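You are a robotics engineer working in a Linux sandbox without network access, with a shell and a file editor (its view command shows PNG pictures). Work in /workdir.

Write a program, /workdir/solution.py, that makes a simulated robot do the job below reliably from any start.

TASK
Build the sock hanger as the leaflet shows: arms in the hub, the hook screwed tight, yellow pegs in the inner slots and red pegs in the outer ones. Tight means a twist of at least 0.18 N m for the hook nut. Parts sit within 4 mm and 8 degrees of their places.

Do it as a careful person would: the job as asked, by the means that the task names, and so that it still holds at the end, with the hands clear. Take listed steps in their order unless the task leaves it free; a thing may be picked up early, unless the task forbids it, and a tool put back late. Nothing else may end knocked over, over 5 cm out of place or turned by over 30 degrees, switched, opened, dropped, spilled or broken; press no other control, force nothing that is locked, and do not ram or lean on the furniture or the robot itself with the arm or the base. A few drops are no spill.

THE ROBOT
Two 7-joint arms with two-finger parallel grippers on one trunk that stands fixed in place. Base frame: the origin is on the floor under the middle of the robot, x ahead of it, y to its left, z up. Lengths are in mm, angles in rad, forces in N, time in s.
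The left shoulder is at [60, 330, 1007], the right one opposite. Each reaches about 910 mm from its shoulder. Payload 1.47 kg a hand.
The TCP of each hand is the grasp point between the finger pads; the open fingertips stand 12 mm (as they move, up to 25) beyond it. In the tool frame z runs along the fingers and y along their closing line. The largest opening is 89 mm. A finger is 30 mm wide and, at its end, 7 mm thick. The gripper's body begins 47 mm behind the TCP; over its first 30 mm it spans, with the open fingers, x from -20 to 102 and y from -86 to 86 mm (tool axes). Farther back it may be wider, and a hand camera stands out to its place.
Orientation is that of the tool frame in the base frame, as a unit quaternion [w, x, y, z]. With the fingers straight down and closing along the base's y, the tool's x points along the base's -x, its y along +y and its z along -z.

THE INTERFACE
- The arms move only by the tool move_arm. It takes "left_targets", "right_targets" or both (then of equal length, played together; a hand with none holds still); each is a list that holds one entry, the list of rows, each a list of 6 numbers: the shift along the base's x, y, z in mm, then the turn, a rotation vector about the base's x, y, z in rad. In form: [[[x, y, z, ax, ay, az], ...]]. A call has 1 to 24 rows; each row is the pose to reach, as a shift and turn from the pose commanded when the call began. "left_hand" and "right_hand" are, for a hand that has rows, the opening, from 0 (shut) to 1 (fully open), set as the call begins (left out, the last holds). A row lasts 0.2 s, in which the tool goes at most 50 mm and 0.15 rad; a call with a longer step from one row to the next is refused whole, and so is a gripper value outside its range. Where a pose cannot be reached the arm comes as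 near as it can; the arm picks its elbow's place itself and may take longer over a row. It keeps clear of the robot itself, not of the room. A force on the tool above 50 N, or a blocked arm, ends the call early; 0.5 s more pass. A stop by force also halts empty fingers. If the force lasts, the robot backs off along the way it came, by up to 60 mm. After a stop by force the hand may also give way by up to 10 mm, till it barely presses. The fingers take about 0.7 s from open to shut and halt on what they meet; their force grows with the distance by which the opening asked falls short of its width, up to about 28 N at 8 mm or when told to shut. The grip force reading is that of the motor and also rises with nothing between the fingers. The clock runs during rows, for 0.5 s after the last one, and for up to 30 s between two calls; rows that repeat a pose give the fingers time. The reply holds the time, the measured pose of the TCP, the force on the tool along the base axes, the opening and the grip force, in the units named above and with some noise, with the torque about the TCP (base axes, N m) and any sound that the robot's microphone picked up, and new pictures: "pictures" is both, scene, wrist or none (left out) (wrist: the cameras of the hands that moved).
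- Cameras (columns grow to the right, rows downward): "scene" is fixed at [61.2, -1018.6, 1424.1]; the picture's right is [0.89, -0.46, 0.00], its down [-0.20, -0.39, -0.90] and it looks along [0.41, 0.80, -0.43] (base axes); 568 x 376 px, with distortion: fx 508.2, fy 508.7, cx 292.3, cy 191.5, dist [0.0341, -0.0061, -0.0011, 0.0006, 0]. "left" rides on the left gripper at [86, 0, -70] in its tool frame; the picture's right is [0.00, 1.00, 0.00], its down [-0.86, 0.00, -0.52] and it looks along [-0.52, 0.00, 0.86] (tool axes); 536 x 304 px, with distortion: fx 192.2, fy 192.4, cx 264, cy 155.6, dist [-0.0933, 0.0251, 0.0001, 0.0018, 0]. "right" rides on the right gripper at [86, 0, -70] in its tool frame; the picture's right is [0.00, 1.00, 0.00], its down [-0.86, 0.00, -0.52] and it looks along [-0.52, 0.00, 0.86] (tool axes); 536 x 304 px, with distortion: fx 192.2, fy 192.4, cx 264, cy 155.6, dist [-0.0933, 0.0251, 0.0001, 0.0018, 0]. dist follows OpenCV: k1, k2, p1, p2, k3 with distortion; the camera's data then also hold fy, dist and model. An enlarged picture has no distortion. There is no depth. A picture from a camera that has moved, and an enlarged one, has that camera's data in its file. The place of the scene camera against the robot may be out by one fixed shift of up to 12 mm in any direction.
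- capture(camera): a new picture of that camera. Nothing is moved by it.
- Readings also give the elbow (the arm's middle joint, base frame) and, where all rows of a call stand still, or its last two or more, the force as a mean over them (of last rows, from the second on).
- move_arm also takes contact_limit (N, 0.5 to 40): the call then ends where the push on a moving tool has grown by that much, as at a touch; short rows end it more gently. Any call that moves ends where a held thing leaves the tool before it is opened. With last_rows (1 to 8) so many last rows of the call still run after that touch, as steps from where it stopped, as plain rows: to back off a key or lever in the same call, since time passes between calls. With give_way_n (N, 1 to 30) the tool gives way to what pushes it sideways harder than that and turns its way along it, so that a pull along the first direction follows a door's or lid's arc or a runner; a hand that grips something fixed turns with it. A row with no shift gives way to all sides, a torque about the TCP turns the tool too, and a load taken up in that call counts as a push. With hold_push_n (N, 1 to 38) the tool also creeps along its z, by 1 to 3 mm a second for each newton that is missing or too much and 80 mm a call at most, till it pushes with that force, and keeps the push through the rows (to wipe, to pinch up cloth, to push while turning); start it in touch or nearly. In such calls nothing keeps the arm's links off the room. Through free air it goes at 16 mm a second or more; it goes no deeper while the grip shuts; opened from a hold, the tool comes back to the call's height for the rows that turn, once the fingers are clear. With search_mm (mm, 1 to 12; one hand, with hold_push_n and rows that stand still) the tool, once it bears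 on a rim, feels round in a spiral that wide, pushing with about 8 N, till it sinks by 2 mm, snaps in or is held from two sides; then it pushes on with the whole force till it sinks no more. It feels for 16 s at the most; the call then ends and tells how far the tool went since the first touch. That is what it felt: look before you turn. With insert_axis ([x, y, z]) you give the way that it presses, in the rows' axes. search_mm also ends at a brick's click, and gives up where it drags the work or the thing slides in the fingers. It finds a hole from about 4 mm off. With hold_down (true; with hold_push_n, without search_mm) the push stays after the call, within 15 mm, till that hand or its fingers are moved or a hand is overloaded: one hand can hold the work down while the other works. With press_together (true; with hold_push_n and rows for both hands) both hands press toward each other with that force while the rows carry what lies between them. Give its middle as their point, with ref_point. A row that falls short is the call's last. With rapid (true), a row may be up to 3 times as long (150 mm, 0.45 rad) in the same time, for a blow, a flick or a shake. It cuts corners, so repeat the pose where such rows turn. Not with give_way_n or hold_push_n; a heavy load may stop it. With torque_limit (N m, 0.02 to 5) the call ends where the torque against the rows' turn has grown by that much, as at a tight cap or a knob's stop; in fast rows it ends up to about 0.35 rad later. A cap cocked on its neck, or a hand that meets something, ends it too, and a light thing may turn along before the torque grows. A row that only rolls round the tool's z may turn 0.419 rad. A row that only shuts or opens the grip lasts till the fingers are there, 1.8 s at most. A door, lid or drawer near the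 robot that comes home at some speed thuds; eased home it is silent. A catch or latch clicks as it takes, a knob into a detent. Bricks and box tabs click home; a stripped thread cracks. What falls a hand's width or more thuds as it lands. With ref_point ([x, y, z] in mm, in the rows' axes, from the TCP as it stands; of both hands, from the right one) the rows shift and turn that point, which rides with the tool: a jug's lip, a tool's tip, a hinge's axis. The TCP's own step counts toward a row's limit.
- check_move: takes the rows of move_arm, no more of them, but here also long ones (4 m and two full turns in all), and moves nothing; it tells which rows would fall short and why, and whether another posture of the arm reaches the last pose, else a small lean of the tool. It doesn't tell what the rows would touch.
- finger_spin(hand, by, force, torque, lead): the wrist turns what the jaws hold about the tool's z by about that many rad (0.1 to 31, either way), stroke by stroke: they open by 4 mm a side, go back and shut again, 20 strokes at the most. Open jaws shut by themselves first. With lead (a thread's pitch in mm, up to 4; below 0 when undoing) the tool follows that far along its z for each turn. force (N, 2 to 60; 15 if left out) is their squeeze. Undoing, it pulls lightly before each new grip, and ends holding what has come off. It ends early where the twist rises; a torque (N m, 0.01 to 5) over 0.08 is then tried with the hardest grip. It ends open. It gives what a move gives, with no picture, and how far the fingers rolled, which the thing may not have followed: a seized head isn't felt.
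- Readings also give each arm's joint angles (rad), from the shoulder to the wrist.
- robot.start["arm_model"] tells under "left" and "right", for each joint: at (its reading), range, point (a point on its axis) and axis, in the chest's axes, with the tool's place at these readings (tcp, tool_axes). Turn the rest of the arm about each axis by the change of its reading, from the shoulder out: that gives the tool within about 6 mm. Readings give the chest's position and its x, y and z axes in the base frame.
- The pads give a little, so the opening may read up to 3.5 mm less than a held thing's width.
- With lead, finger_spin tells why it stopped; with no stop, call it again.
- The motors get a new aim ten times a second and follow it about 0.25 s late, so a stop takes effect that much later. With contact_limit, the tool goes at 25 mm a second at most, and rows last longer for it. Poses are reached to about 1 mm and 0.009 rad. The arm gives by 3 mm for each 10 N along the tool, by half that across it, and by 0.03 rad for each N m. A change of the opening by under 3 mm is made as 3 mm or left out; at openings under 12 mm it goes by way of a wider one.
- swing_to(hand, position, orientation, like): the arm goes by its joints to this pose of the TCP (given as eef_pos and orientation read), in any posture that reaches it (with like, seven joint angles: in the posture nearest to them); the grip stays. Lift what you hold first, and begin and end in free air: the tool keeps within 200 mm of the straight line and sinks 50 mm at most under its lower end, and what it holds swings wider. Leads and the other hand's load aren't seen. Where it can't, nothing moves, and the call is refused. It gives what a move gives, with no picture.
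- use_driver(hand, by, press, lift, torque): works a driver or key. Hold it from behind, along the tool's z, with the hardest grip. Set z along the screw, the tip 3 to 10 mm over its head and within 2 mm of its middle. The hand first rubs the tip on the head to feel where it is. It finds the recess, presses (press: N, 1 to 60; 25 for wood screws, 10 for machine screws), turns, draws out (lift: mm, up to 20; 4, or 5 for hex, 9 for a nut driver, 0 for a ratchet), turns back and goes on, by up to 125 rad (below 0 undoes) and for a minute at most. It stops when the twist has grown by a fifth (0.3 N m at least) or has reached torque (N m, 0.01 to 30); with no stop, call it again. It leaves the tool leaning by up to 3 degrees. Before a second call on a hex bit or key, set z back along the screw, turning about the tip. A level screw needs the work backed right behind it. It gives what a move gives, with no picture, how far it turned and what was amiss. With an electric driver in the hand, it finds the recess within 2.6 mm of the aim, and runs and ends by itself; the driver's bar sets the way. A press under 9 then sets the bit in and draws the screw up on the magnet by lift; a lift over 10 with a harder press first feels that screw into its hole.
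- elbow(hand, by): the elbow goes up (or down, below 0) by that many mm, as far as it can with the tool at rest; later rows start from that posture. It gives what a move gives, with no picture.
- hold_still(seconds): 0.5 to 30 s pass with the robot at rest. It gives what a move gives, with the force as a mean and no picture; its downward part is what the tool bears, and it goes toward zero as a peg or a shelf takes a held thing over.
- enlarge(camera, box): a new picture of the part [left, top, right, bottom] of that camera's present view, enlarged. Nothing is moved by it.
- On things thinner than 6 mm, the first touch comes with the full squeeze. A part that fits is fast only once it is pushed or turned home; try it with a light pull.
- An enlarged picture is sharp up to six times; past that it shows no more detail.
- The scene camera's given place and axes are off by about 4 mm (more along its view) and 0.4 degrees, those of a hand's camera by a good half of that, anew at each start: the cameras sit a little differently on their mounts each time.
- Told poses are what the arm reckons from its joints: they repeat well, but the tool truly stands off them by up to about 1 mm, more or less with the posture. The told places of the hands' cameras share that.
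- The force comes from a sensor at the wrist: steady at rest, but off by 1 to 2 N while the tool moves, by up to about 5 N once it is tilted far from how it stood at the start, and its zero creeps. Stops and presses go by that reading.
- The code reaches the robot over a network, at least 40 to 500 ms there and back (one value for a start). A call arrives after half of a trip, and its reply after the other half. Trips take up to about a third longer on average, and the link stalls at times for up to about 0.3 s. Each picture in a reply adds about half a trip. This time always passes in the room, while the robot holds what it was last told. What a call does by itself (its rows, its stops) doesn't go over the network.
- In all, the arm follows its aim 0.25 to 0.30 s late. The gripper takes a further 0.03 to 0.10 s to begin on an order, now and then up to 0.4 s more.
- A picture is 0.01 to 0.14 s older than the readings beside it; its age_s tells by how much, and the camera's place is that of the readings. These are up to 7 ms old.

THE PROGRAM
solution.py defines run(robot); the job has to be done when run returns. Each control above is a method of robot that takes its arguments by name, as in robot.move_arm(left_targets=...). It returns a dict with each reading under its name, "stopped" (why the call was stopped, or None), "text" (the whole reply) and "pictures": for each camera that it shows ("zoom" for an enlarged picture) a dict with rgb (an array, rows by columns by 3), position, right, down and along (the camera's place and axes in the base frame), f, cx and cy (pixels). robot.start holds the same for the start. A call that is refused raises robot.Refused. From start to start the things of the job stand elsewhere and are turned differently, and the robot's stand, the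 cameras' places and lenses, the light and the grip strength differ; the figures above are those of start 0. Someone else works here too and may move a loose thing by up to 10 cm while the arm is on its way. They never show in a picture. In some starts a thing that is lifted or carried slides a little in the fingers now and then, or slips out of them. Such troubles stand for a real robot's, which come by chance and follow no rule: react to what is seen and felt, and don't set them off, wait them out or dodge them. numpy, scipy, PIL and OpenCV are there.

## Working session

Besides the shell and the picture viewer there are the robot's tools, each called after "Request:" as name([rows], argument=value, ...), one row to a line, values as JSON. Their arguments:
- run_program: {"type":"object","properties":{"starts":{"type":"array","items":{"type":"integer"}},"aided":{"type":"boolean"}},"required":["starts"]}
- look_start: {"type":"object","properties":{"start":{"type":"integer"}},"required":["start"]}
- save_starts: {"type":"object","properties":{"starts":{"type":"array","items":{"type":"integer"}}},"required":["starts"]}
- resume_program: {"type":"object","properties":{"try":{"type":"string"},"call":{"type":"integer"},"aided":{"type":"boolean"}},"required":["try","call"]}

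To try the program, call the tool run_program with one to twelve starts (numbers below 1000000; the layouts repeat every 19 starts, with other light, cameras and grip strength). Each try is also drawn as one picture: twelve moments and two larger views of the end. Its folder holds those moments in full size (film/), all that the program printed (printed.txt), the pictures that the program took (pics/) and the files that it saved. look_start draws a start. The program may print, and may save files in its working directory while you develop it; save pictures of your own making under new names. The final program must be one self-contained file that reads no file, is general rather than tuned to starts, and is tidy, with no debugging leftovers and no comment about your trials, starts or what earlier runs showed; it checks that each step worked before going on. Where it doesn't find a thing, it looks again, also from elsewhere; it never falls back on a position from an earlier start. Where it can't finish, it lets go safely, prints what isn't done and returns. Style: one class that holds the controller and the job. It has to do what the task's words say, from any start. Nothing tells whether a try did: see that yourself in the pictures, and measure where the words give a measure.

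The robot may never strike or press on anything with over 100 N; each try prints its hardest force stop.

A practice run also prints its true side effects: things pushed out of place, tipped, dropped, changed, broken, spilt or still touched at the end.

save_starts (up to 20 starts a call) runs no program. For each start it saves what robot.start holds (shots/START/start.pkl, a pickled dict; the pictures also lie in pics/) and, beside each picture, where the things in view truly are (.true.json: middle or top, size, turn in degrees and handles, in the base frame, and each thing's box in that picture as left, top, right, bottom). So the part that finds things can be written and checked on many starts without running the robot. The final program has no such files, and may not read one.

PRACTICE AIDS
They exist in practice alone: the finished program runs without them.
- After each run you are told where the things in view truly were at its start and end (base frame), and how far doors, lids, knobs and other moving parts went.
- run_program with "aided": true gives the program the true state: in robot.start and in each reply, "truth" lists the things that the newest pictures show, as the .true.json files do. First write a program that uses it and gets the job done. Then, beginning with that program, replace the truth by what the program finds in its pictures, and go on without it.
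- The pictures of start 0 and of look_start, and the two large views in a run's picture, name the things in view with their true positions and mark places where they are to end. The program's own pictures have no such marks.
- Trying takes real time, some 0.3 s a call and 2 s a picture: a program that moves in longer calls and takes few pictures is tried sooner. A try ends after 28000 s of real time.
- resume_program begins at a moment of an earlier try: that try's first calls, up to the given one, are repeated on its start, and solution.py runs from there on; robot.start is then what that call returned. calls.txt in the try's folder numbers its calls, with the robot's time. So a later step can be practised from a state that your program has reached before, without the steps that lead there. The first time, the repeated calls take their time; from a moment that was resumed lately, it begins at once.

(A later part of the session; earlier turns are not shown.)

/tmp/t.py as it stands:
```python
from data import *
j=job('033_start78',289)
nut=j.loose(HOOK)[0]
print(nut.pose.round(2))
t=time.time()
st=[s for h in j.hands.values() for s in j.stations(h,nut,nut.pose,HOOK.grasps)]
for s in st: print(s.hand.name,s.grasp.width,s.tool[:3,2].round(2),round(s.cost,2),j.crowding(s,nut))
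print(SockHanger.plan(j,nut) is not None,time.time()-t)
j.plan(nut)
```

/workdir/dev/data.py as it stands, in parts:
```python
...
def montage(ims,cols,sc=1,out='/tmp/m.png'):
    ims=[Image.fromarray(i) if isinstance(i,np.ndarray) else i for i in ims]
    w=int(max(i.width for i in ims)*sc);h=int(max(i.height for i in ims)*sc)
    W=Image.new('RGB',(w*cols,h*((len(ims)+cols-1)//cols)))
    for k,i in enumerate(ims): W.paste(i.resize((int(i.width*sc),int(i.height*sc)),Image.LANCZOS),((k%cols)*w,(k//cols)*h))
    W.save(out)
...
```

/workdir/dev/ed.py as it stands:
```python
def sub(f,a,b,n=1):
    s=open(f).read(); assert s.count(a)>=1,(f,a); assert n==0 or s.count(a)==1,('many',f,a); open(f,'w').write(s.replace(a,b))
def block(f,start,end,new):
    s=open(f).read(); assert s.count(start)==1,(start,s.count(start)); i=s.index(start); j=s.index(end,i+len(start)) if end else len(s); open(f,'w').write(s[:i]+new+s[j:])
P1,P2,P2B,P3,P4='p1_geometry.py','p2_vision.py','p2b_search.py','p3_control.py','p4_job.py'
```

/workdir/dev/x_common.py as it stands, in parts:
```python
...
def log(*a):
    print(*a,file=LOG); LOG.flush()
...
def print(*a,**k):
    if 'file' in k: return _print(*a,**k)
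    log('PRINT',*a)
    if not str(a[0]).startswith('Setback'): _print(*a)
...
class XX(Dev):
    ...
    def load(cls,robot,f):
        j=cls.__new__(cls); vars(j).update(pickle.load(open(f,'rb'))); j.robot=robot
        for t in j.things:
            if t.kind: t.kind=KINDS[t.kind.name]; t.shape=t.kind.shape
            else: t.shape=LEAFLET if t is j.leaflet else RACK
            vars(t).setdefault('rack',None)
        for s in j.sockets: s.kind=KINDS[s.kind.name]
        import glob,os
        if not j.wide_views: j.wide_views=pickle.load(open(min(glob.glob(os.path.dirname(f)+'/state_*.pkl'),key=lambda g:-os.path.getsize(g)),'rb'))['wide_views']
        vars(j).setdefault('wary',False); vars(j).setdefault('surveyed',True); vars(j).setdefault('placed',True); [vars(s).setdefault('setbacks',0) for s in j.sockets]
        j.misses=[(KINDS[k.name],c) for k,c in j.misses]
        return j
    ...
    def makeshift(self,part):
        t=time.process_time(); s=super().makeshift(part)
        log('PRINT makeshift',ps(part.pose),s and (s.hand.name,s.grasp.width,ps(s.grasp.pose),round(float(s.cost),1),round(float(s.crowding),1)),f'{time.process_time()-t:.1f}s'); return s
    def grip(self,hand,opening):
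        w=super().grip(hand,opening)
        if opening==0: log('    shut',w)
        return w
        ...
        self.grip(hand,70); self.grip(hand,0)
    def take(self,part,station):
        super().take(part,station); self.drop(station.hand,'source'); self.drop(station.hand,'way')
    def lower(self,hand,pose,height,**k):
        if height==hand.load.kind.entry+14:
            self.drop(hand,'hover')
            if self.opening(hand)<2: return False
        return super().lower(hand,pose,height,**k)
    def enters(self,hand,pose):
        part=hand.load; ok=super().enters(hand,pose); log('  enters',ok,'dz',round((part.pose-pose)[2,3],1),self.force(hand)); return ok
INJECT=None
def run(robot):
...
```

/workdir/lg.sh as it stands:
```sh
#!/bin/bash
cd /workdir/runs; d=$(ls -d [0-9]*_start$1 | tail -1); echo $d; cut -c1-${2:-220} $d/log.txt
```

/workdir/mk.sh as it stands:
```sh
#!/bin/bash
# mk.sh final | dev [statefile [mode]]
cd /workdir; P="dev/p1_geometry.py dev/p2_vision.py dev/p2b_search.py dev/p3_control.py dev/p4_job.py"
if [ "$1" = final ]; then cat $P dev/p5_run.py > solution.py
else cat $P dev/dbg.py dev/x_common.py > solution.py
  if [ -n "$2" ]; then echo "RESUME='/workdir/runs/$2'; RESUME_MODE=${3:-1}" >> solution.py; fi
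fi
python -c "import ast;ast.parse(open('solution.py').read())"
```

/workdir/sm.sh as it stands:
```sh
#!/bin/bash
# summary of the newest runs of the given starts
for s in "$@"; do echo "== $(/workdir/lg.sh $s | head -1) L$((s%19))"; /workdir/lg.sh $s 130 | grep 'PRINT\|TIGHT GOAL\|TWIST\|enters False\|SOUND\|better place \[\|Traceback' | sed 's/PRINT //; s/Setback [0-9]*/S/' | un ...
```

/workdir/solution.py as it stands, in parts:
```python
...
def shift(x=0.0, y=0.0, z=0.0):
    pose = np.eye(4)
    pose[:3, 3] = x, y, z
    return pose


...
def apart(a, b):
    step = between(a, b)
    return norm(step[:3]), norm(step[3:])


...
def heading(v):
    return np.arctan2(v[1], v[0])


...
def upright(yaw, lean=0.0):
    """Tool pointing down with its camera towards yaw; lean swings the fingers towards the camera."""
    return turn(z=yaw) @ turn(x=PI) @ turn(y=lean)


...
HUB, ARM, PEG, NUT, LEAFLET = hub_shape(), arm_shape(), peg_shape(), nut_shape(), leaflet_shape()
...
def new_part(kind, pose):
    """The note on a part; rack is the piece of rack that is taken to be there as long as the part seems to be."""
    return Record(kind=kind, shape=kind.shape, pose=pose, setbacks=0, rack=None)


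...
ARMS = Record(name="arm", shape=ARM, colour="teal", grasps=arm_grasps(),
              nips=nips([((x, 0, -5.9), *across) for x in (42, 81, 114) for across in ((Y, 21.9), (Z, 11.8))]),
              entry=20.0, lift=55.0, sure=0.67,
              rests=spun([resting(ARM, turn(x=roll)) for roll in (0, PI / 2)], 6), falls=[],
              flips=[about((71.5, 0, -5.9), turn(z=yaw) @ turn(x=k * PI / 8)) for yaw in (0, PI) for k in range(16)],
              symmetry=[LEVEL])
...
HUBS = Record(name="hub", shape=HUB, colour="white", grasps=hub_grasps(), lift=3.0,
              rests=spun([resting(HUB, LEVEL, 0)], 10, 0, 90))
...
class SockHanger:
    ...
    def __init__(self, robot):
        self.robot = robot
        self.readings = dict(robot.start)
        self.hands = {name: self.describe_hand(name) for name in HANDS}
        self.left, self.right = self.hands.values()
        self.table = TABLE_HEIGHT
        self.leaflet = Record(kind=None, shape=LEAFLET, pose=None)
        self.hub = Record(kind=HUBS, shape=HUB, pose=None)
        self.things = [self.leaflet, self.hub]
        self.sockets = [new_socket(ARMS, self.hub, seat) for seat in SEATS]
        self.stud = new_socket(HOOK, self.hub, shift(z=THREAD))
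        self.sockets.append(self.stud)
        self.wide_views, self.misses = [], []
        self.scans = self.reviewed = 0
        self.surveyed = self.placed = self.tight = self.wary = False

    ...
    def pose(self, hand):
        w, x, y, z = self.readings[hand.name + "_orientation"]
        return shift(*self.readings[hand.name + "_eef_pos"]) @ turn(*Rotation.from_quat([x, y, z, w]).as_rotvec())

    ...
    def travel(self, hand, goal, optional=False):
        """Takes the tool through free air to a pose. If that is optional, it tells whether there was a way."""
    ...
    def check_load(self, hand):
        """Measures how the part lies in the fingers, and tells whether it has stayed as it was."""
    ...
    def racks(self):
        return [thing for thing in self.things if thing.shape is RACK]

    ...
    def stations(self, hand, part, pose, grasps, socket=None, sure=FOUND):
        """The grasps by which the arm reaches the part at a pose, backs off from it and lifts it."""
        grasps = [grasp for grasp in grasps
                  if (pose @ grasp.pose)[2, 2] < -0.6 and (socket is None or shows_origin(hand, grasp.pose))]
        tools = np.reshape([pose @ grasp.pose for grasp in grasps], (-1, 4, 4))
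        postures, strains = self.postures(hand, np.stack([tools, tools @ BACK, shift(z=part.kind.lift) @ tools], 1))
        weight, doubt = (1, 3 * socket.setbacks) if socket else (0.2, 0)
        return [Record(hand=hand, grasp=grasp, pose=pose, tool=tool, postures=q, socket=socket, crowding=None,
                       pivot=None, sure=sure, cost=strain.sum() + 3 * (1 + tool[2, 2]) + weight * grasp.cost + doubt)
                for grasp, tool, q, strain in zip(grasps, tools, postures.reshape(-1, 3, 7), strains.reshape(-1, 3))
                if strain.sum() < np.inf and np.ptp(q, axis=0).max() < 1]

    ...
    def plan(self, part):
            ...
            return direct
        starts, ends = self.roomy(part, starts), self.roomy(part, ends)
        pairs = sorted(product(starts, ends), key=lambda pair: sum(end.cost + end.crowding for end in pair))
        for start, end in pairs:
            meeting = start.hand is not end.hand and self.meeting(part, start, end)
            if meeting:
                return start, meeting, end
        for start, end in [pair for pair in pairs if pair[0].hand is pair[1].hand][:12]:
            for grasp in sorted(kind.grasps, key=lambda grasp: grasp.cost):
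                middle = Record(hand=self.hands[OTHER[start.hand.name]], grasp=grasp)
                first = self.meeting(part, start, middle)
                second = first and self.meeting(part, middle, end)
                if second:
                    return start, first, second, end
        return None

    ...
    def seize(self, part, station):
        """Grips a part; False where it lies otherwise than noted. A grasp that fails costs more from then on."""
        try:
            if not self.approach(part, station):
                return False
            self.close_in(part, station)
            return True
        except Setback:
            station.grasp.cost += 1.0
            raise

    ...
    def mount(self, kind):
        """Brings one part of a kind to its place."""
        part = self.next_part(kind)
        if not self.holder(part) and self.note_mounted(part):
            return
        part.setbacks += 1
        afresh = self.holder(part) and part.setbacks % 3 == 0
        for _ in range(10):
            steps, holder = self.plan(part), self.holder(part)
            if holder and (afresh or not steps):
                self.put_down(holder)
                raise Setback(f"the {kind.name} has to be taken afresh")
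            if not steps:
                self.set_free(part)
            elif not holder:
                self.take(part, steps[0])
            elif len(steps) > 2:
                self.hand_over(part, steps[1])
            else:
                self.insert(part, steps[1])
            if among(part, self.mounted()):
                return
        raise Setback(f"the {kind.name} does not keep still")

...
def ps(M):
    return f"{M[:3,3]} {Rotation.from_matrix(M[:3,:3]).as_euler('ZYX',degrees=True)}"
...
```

Request:
run_program(starts=[1005,1010,1012], aided=false)

```text
start 1005: the program ran to its end; ended at 1307 s after 761 calls; force stops 0; side effects: none; picture: runs/036_start1005/film.png
truly, at the start (base frame, mm): sock hanger hub middle [627.0, 262.0, 798.0], turned 28.0 degrees; hanger arm middle [653.0, 542.0, 758.0], turned -174.0 degrees; hanger peg middle [487.0, -30.0, 784.0], turned -89.0 degrees; hanger peg middle [485.0, 74.0, 784.0], turned -89.0 degrees; hanger arm middle [589.0, 490.0, 755.0], turned -9.0 degrees; hanger peg middle [562.0, -81.0, 784.0], turned -89.0 degrees; hanger peg middle [487.0, -82.0, 784.0], turned -89.0 degrees; hanger arm middle [565.0, 664.0, 755.0], turned 96.0 degrees; hanger peg middle [561.0, 23.0, 784.0], turned -89.0 degrees; hanger peg middle [562.0, -29.0, 784.0], turned -89.0 degrees; hanger arm middle [670.0, 632.0, 755.0], turned 125.0 degrees; hanger peg middle [486.0, 22.0, 784.0], turned -89.0 degrees; hanger peg middle [560.0, 75.0, 784.0], turned -89.0 degrees; hook nut middle [715.0, 43.0, 768.0], turned 33.0 degrees; hanger peg board middle [576.0, -3.0, 758.0], turned -89.0 degrees
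truly, at the end (base frame, mm): sock hanger hub middle [628.0, 257.0, 798.0], turned 22.0 degrees; hanger arm middle [601.0, 325.0, 835.0], turned 112.0 degrees; hanger peg middle [562.0, 230.0, 821.0], turned 22.0 degrees; hanger peg middle [736.0, 301.0, 821.0], turned -158.0 degrees; hanger arm middle [696.0, 284.0, 835.0], turned 22.0 degrees; hanger peg middle [602.0, 323.0, 821.0], turned 111.0 degrees; hanger peg middle [672.0, 149.0, 821.0], turned 112.0 degrees; hanger arm middle [656.0, 190.0, 835.0], turned -68.0 degrees; hanger peg middle [695.0, 284.0, 821.0], turned 22.0 degrees; hanger peg middle [521.0, 213.0, 821.0], turned -158.0 degrees; hanger arm middle [561.0, 230.0, 835.0], turned -158.0 degrees; hanger peg middle [655.0, 190.0, 821.0], turned -68.0 degrees; hanger peg middle [585.0, 365.0, 821.0], turned -68.0 degrees; hook nut middle [628.0, 257.0, 887.0], turned 17.0 degrees
The sock hanger is built.

start 1010: the program ran to its end; ended at 1126 s after 692 calls; force stops 0; side effects: none; picture: runs/036_start1010/film.png
truly, at the start (base frame, mm): sock hanger hub middle [727.0, 146.0, 798.0], turned 71.0 degrees; hanger arm middle [571.0, 517.0, 755.0], turned -65.0 degrees; hanger peg middle [540.0, -125.0, 784.0], turned -89.0 degrees; hanger peg middle [538.0, -21.0, 784.0], turned -89.0 degrees; hanger arm middle [579.0, 374.0, 757.0], turned -81.0 degrees; hanger peg middle [616.0, -175.0, 784.0], turned -89.0 degrees; hanger peg middle [541.0, -177.0, 784.0], turned -89.0 degrees; hanger arm middle [698.0, 404.0, 756.0], turned -43.0 degrees; hanger peg middle [614.0, -71.0, 784.0], turned -89.0 degrees; hanger peg middle [615.0, -123.0, 784.0], turned -89.0 degrees; hanger arm middle [720.0, 529.0, 755.0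], turned 136.0 degrees; hanger peg middle [539.0, -73.0, 784.0], turned -89.0 degrees; hanger peg middle [613.0, -19.0, 784.0], turned -89.0 degrees; hook nut middle [739.0, -47.0, 771.0], turned -2.0 degrees; hanger peg board middle [630.0, -97.0, 758.0], turned -89.0 degrees
truly, at the end (base frame, mm): sock hanger hub middle [532.0, 166.0, 798.0], turned 68.0 degrees; hanger arm middle [505.0, 99.0, 835.0], turned -112.0 degrees; hanger peg middle [558.0, 233.0, 821.0], turned 69.0 degrees; hanger peg middle [575.0, 275.0, 821.0], turned 69.0 degrees; hanger arm middle [559.0, 234.0, 835.0], turned 69.0 degrees; hanger peg middle [505.0, 100.0, 821.0], turned -112.0 degrees; hanger peg middle [490.0, 59.0, 821.0], turned -112.0 degrees; hanger arm middle [465.0, 193.0, 835.0], turned 159.0 degrees; hanger peg middle [466.0, 193.0, 821.0], turned 159.0 degrees; hanger peg middle [425.0, 209.0, 821.0], turned -22.0 degrees; hanger arm middle [600.0, 139.0, 835.0], turned -22.0 degrees; hanger peg middle [599.0, 140.0, 821.0], turned -21.0 degrees; hanger peg middle [639.0, 124.0, 821.0], turned -22.0 degrees; hook nut middle [532.0, 166.0, 887.0], turned 63.0 degrees
The sock hanger is built.

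start 1012: the program ran to its end; ended at 1280 s after 696 calls; force stops 0; side effects: none; picture: runs/036_start1012/film.png
truly, at the start (base frame, mm): sock hanger hub middle [660.0, 143.0, 798.0], turned 151.0 degrees; hanger arm middle [473.0, 304.0, 752.0], turned -150.0 degrees; hanger peg middle [486.0, -247.0, 784.0], turned -91.0 degrees; hanger peg middle [488.0, -143.0, 784.0], turned -91.0 degrees; hanger arm middle [646.0, 383.0, 756.0], turned 167.0 degrees; hanger peg middle [561.0, -301.0, 784.0], turned -91.0 degrees; hanger peg middle [486.0, -299.0, 784.0], turned -91.0 degrees; hanger arm middle [418.0, 449.0, 751.0], turned -91.0 degrees; hanger peg middle [562.0, -197.0, 784.0], turned -91.0 degrees; hanger peg middle [561.0, -249.0, 784.0], turned -91.0 degrees; hanger arm middle [676.0, 511.0, 755.0], turned 46.0 degrees; hanger peg middle [487.0, -195.0, 784.0], turned -91.0 degrees; hanger peg middle [563.0, -145.0, 784.0], turned -91.0 degrees; hook nut middle [609.0, -127.0, 773.0], turned 103.0 degrees; hanger peg board middle [577.0, -223.0, 758.0], turned -91.0 degrees; hanger arm board middle [580.0, 425.0, 748.0], turned -90.0 degrees
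truly, at the end (base frame, mm): sock hanger hub middle [510.0, 57.0, 798.0], turned 137.0 degrees; hanger arm middle [561.0, 109.0, 835.0], turned 46.0 degrees; hanger peg middle [560.0, 108.0, 821.0], turned 47.0 degrees; hanger peg middle [431.0, -27.0, 821.0], turned -134.0 degrees; hanger arm middle [457.0, 107.0, 835.0], turned 137.0 degrees; hanger peg middle [457.0, 106.0, 821.0], turned 137.0 degrees; hanger peg middle [595.0, -22.0, 821.0], turned -43.0 degrees; hanger arm middle [460.0, 3.0, 835.0], turned -133.0 degrees; hanger peg middle [562.0, 8.0, 821.0], turned -44.0 degrees; hanger peg middle [426.0, 136.0, 821.0], turned 138.0 degrees; hanger arm middle [563.0, 7.0, 835.0], turned -43.0 degrees; hanger peg middle [461.0, 5.0, 821.0], turned -133.0 degrees; hanger peg middle [589.0, 140.0, 821.0], turned 47.0 degrees; hook nut middle [510.0, 57.0, 887.0], turned 43.0 degrees
The sock hanger is built.
```

```bash
cd /workdir; N=20 ./sm.sh 1005 1010 1012; for s in 1010 1012; do ./lg.sh $s 170 | grep -B6 "PRINT Setback" | cut -c1-170; done
```

```text
== 036_start1005 L17
  1   enters False dz 5.9 [-0.4 -0.4 -0.2]
  1   enters False dz 1.8 [-0.5 -0.3 -0.3]
  1   enters False dz 1.6 [-0.5 -0.4 -0.2]
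  1   enters False dz 5.8 [-0.2 -0.4 -0.4]
  1   TWIST 0.35 9
  1     SOUND 495 heard: thud
  1 S: the left hand was stopped on its way: stopped (left hand): the held thing left the tool; the commanded pose is no
  1 makeshift [552.54 127.55 763.64] [-94.45 -75.31 -20.02] ('left', 16, '[13.18  0.   13.16] [  0.  60. 180.]', 1.1, 2.0) 2.5s
  1 The sock hanger is built.
== 036_start1010 L3
  1 better place [531.12 161.69 845.31] [71.29  0.    0.  ] [26.66]
  1   TWIST 0.27 5
  1 The sock hanger is built.
== 036_start1012 L5
  1 better place [509.75  53.04 843.97] [61.3  0.   0. ] [9.64]
  1   TWIST 0.31 7
  1 The sock hanger is built.
```

```bash
cd /workdir/dev; PYTHONPATH=.:$PYTHONPATH python - <<'E'
from data import *
from PIL import ImageDraw
fs=sorted(glob.glob('/workdir/runs/035_start1010/pics/*_zoom.png'),key=lambda f:int(f.split('/')[-1].split('_')[0]))
ims=[]
for f in fs[108:156]:
    im=Image.open(f).convert('RGB'); im=im.resize((268,152)); ImageDraw.Draw(im).text((3,3),f.split('/')[-1][:4],fill=(255,0,255)); ims.append(im)
montage(ims,6,1)
E
```

```text
(no output)
```

View /tmp/m.png

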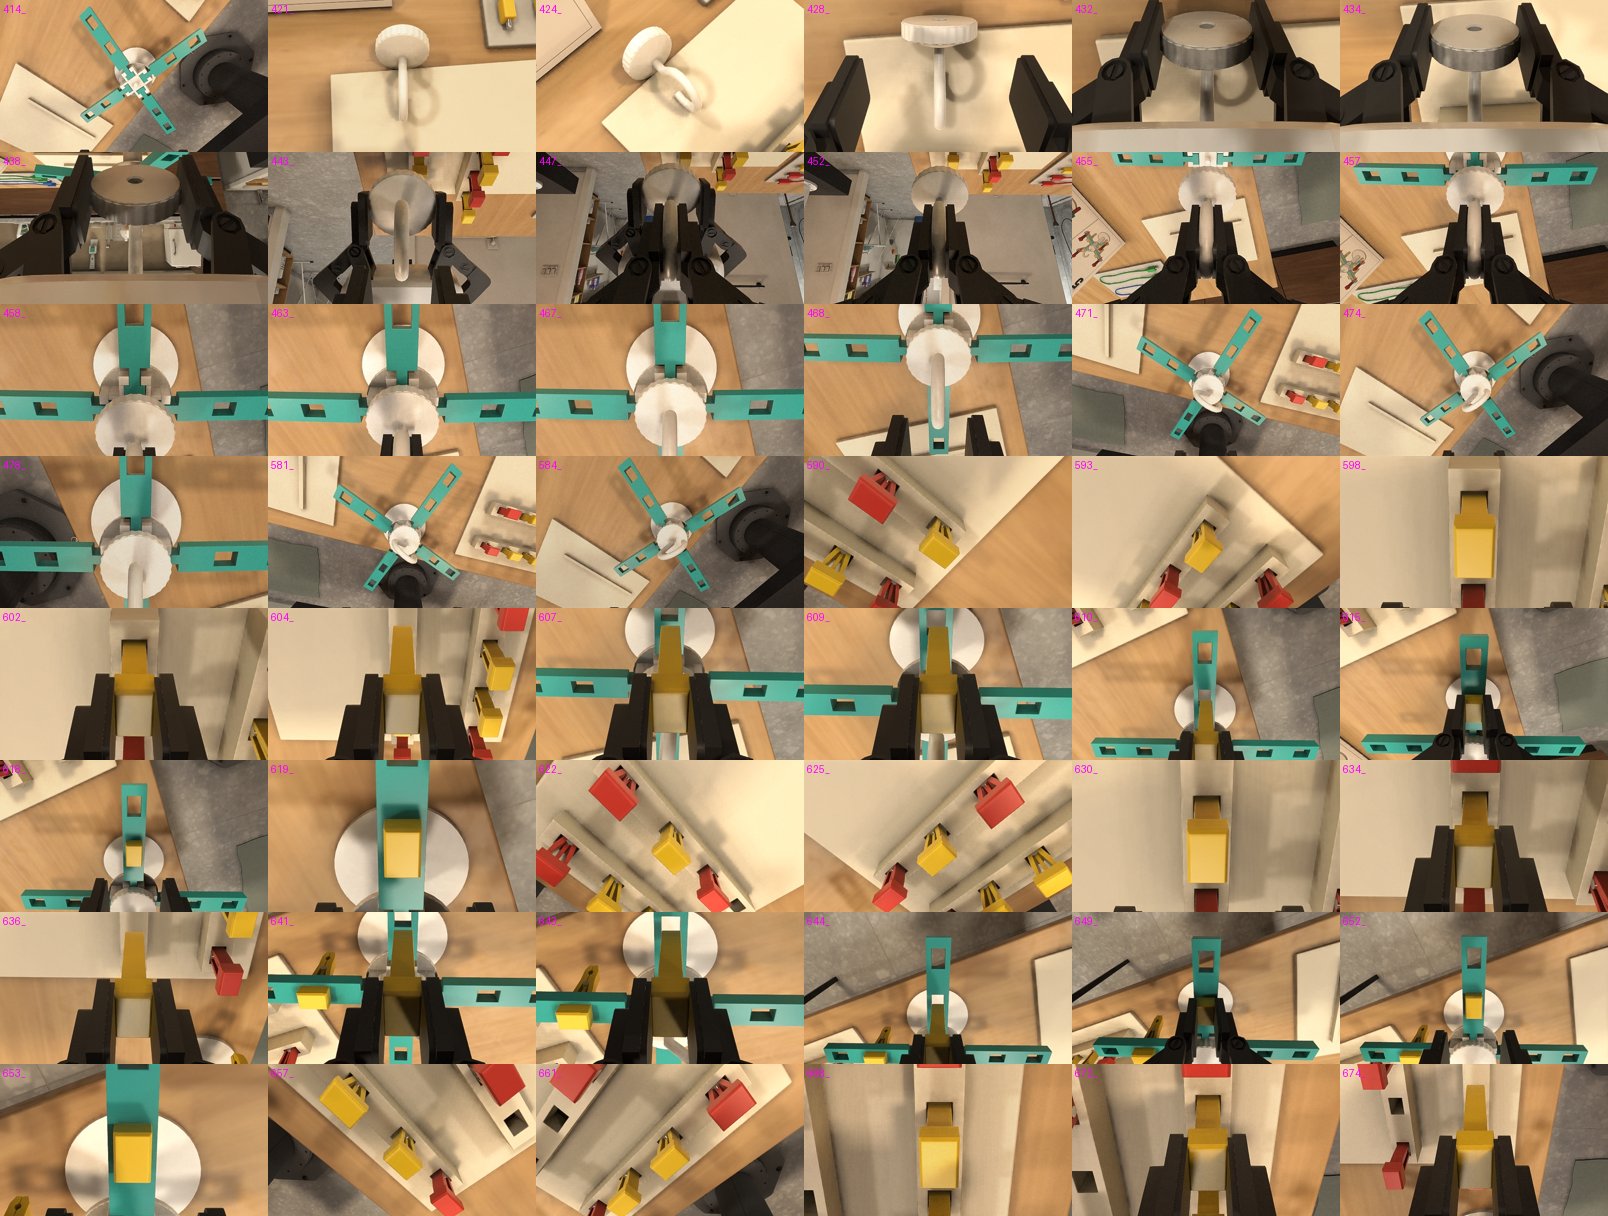

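```bash
cd /workdir/dev; PYTHONPATH=.:$PYTHONPATH python - <<'E'
from data import *
from PIL import ImageDraw
ims=[]
for run,a,b in (('1010',90,108),('1010',11,23),('1012',11,29)):
  fs=sorted(glob.glob(f'/workdir/runs/035_start{run}/pics/*_zoom.png'),key=lambda f:int(f.split('/')[-1].split('_')[0]))
  for f in fs[a:b]:
    im=Image.open(f).convert('RGB'); im=im.resize((268,152)); ImageDraw.Draw(im).text((3,3),f.split('/')[-1][:4],fill=(255,0,255)); ims.append(im)
montage(ims,6,1)
E
cd ..; for s in 1010 1012; do ./lg.sh $s 150 | head -12; done;  ./lg.sh 1010 150 | grep -A6 "plan hook" | head -8; grep -h "close_in white" runs/03[3-6]*/log.txt | sed 's/.*s=//; s/ .*//' | sort -n | head -12 | tr '\n' ' '
```

```text
036_start1010
    loc view_hanger None v[13] s=0.92 n=266 d=[-3.3  0.3  0.7] [-0.   0.   1.6]
    loc calibrate white v[14] s=0.87 n=260 d=[ 0.4 -0.2  1.8] [-0.1  0.  -0. ]
calib left [ 0.57 -2.65  0.54] [ 0.25 -0.06 -0.23]
    loc calibrate white v[20] s=0.86 n=260 d=[ 3.   0.6 -4.9] [0.1 0.1 0.2]
calib right [-1.02  4.07 -2.98] [0.12 0.15 0.08]
SURVEY 48s table 741.3 [('hub', 726, 147, 799), ('arm', 571, 516, 755), ('arm', 721, 529, 755), ('arm', 577, 375, 755), ('arm', 697, 405, 755), ('yel'
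STEP call 72 t 102.3 mounted 0 hub [726.12 146.69 845.31] [71.29  0.    0.  ]
better place [531.12 161.69 845.31] [71.29  0.    0.  ] [26.66]
    loc view_hanger None v[23] s=0.92 n=266 d=[-0.5  0.1 -0.6] [-0.   0.1  0.1]
    loc approach white v[24] s=0.89 n=274 d=[ 0.8 -0.2  0.3] [-0.1  0.1 -0.1]
    shut 56.0
036_start1012
    loc view_hanger None v[13] s=0.88 n=268 d=[-0.1  3.8 -0.9] [-0.1 -0.1  1.1]
    loc calibrate white v[14] s=0.87 n=260 d=[ 1.2 -0.4 -2.2] [-0.1  0.1  0. ]
calib left [ 1.47  1.44 -1.18] [-0.16 -0.   -0.07]
    loc calibrate white v[20] s=0.82 n=260 d=[-0.4 -2.4 -4.9] [ 0.2  0.4 -0.1]
calib right [-0.86  0.79 -3.99] [0.1  0.17 0.13]
SURVEY 47s table 740.0 [('hub', 660, 143, 798), ('arm', 646, 384, 754), ('arm', 419, 449, 755), ('arm', 677, 512, 754), ('arm', 473, 303, 754), ('yel'
STEP call 71 t 98.2 mounted 0 hub [659.75 143.04 843.97] [61.3  0.   0. ]
better place [509.75  53.04 843.97] [61.3  0.   0. ] [9.64]
    loc view_hanger None v[23] s=0.88 n=271 d=[-0.1 -0.3  0.1] [ 0.  -0.1  0.1]
    loc approach white v[24] s=0.90 n=277 d=[0.2 0.1 0.3] [-0.   0.1 -0.1]
    shut 56.0
  plan hook nut [('left', [23.0, 0.0, 63.0], [-0.9, 0.0, -0.4], 0.7, 0.0), ('right', [0.0, -10.0, 2.0], [0.0, 1.0, 0.0], 0.7, 0.0), ('left', [0.0, 0.0
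    loc approach white v[75] s=0.89 n=83 d=[-0.8  0.5  0.8] [ 0.2  0.5 -0.3]
    shut 8.1
    loc close_in white v[76] s=0.85 n=55 d=[0.5 0.5 1.2] [-0.5  0.2 -0. ]
    loc check_load white v[77] s=0.88 n=55 d=[-0.   0.1 -0. ] [0.  0.1 0. ]
  plan hook nut [('left', [22.0, -0.0, 64.0], [-0.9, 0.0, -0.4], 0.0, 0.0), ('right', [0.0, -10.0, 2.0], [0.0, 1.0, 0.0], 0.7, 0.0), ('left', [0.0, 0.
    loc check_load white v[78] s=0.85 n=55 d=[-0.6 -0.7 -0.7] [ 0.   0.9 -0.8]
    loc approach white v[79] s=0.76 n=106 d=[-0.6 -0.4 -1.2] [0.1 0.3 0.2]
0.57 0.65 0.66 0.67 0.68 0.69 0.69 0.71 0.71 0.72 0.72 0.72 
```

View /tmp/m.png

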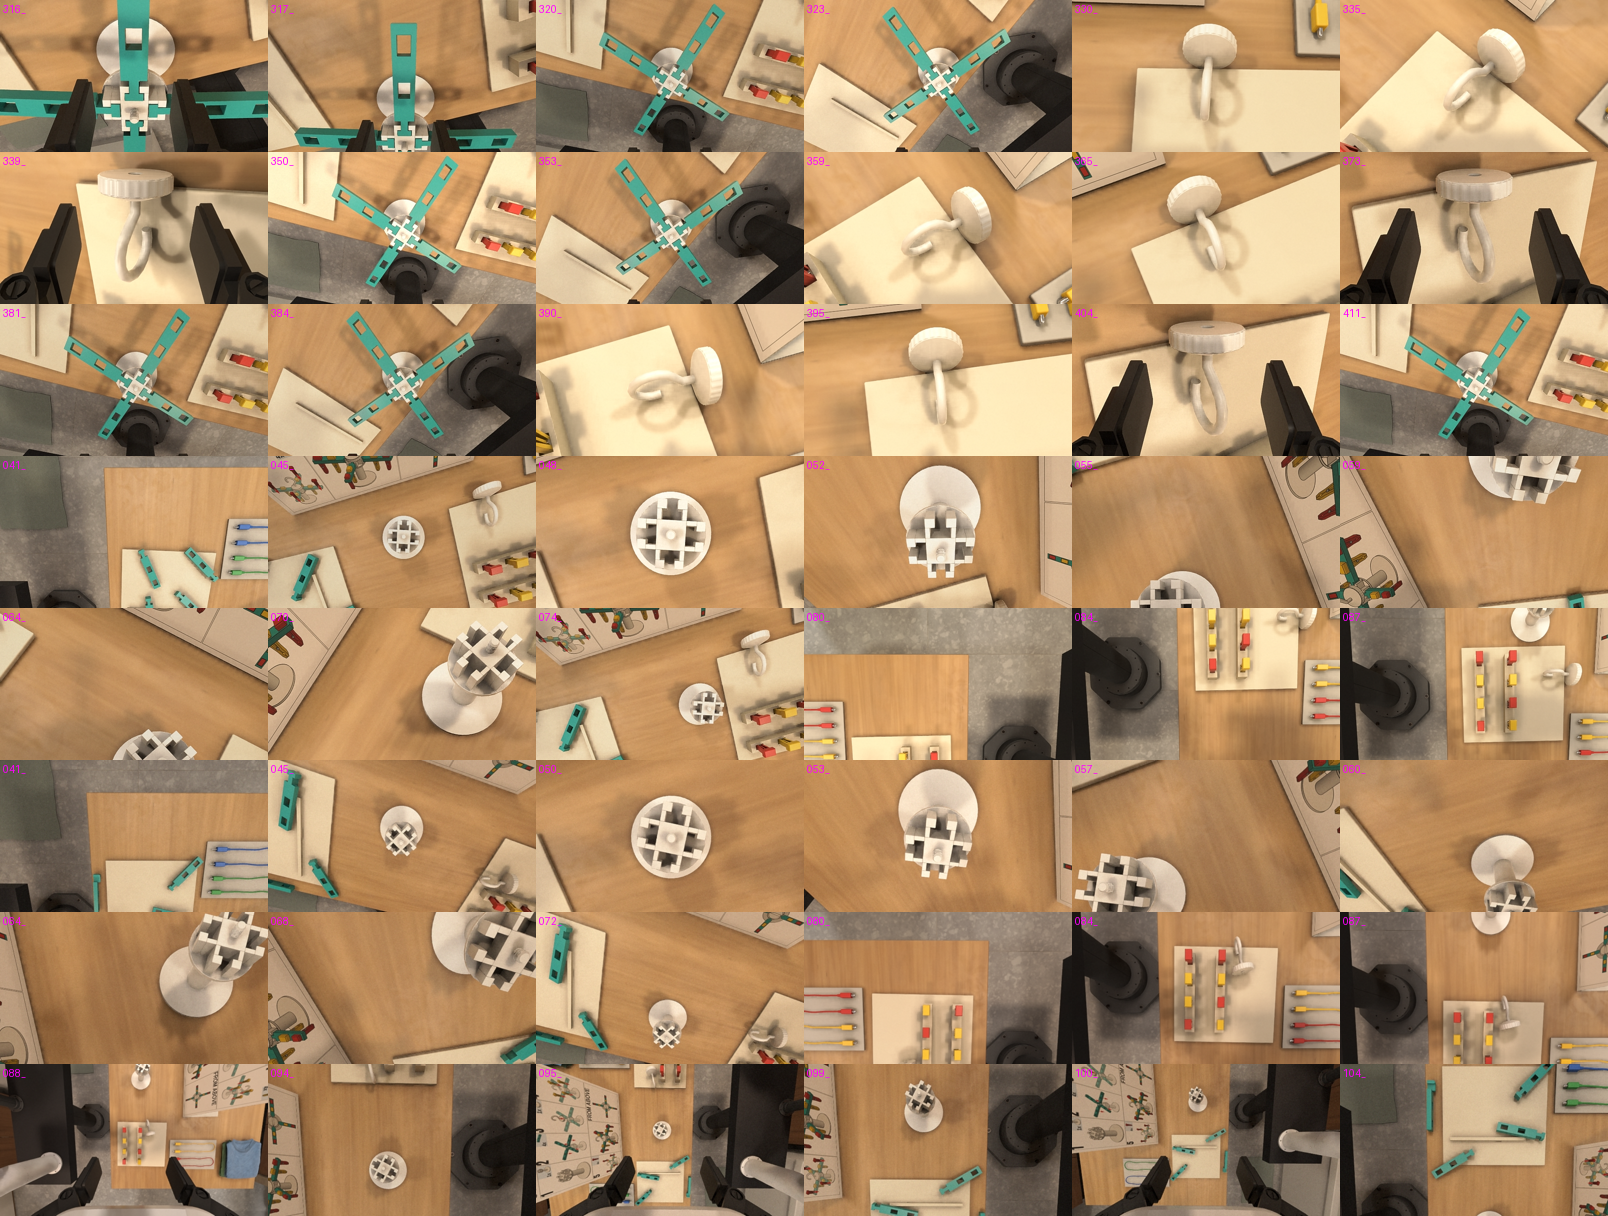

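```bash
cd /workdir/runs/035_start1010; python - <<'E'
import glob,json
L=[l.split() for l in open('calls.txt')]
en=[int(l[0]) for l in L if l[3]=='enlarge']
fs=sorted(glob.glob('pics/*_zoom.png'),key=lambda f:int(f.split('/')[-1].split('_')[0]))
for k in (96,101,106,111):
    print(fs[k],en[k],[' '.join(l) for l in L[en[k]-1:en[k]+7]]); print(open(fs[k][:-3]+'json').read().replace('\n','').replace(' ','')[:260])
E
```

```text
pics/339_zoom.png 300 ['300 478.9 s enlarge', '301 480.8 s move_arm', '302 483.7 s move_arm', '303 484.5 s move_arm', '304 487.5 s move_arm', '305 489.2 s swing_to', '306 490.9 s swing_to', '307 491.7 s move_arm']
{"position":[824.2,-131.7,906.0],"right":[-0.0866,-0.8627,-0.4983],"down":[-0.9591,-0.0632,0.2761],"along":[-0.2696,0.5018,-0.822],"f":479.7,"cx":265.0,"cy":57.3,"age_s":0.028}
pics/373_zoom.png 332 ['332 534.1 s enlarge', '333 535.8 s move_arm', '334 538.6 s move_arm', '335 539.4 s move_arm', '336 542.4 s move_arm', '337 544.4 s swing_to', '338 545.2 s move_arm', '339 545.3 s enlarge']
{"position":[831.1,31.1,905.1],"right":[0.0286,-0.8689,0.4942],"down":[-0.9494,0.1311,0.2855],"along":[-0.3128,-0.4773,-0.8213],"f":468.4,"cx":273.1,"cy":42.4,"age_s":0.037}
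pics/404_zoom.png 361 ['361 584.6 s enlarge', '362 586.4 s move_arm', '363 589.1 s move_arm', '364 589.9 s move_arm', '365 592.9 s move_arm', '366 594.9 s swing_to', '367 595.7 s move_arm', '368 595.8 s enlarge']
{"position":[830.7,31.0,905.5],"right":[0.0254,-0.8714,0.49],"down":[-0.9503,0.1311,0.2824],"along":[-0.3104,-0.4727,-0.8247],"f":468.4,"cx":273.1,"cy":42.4,"age_s":0.024}
pics/428_zoom.png 384 ['384 622.0 s enlarge', '385 623.8 s move_arm', '386 627.1 s move_arm', '387 628.8 s move_arm', '388 628.9 s enlarge', '389 632.7 s move_arm', '390 632.8 s enlarge', '391 635.0 s swing_to']
{"position":[826.0,-48.9,928.9],"right":[-0.0466,-0.9989,0.0025],"down":[-0.9566,0.0453,0.2877],"along":[-0.2876,0.011,-0.9577],"f":479.5,"cx":264.9,"cy":55.9,"age_s":0.028}
```

```bash
cd /workdir/dev; cat > /tmp/e.py <<'E'
from ed import *
sub(P2B,'setbacks=0, rack=None)\n','''setbacks=0, fumbles=[], rack=None)


def toll(part, grasp):
    """What a grasp costs more for being turned like those that have failed on the part."""
    return 2 * sum(apart(grasp.pose, failed.pose)[1] < 0.32 for failed in part.fumbles)
''')
sub(P3,'self.hub = Record(kind=HUBS, shape=HUB, pose=None)','self.hub = new_part(HUBS, None)')
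block(P4,'''        return [Record(hand=hand, grasp=grasp, pose=pose, tool=tool''','''                for grasp, tool, q, strain in zip''','''        return [Record(hand=hand, grasp=grasp, pose=pose, tool=tool, postures=q, socket=socket, pivot=None, sure=sure,
                       cost=strain.sum() + 3 * (1 + tool[2, 2]) + weight * grasp.cost + doubt + toll(part, grasp),
                       crowding=None)
''')
sub(P4,'sorted(kind.grasps, key=lambda grasp: grasp.cost)','sorted(kind.grasps, key=lambda grasp: grasp.cost + toll(part, grasp))')
sub(P4,'station.grasp.cost += 1.0','part.fumbles.append(station.grasp)')
sub(P4,'''                self.take(part, steps[0])
''','''                hopeless = toll(part, steps[0].grasp) > 3
                self.take(part, (hopeless and self.makeshift(part)) or steps[0])
''')
for f in ('x_common.py','data.py'): sub(f,"vars(t).setdefault('rack',None)","vars(t).setdefault('rack',None); vars(t).setdefault('fumbles',[])")
sub('x_common.py','''    def take(self,part,station):
        super().take(part,station); ''','''    def take(self,part,station):
        super().take(part,station); hand=station.hand
        if RACKDROP and hand.load and part.kind is not ARMS and self.__dict__.setdefault('drops',0)<RACKDROP[1]:
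            rng=self.__dict__.setdefault('rng',np.random.default_rng(RACKDROP[2]+int(abs(self.hub.pose[0,3])*10)))
            mid=np.mean([r.pose[:3,3] for r in self.racks()],0)
            goal=shift(*(mid+(rng.uniform(-65,65),rng.uniform(-90,90),105)))@upright(heading(hand.aim[:3,0]),rng.uniform(-.3,.3))
            if rng.random()<RACKDROP[0] and self.travel(hand,goal,optional=True):
                self.drops+=1; log('PRINT INJECTED DROP',part.kind.name,ps(part.pose)); self.grip(hand,85); self.grip(hand,0); self.check_load(hand)
        ''')
sub('x_common.py','INJECT=None','INJECT=RACKDROP=None')
E
PYTHONPATH=. python /tmp/e.py; cd ..; ./mk.sh final; awk 'length>120' solution.py; ./mk.sh dev; echo "RACKDROP=(0.55,8,1)" >> solution.py; python -c "import solution"; cd dev; PYTHONPATH=.:$PYTHONPATH python /tmp/t.py | tail -1
```

```text
True 2.768739938735962
```

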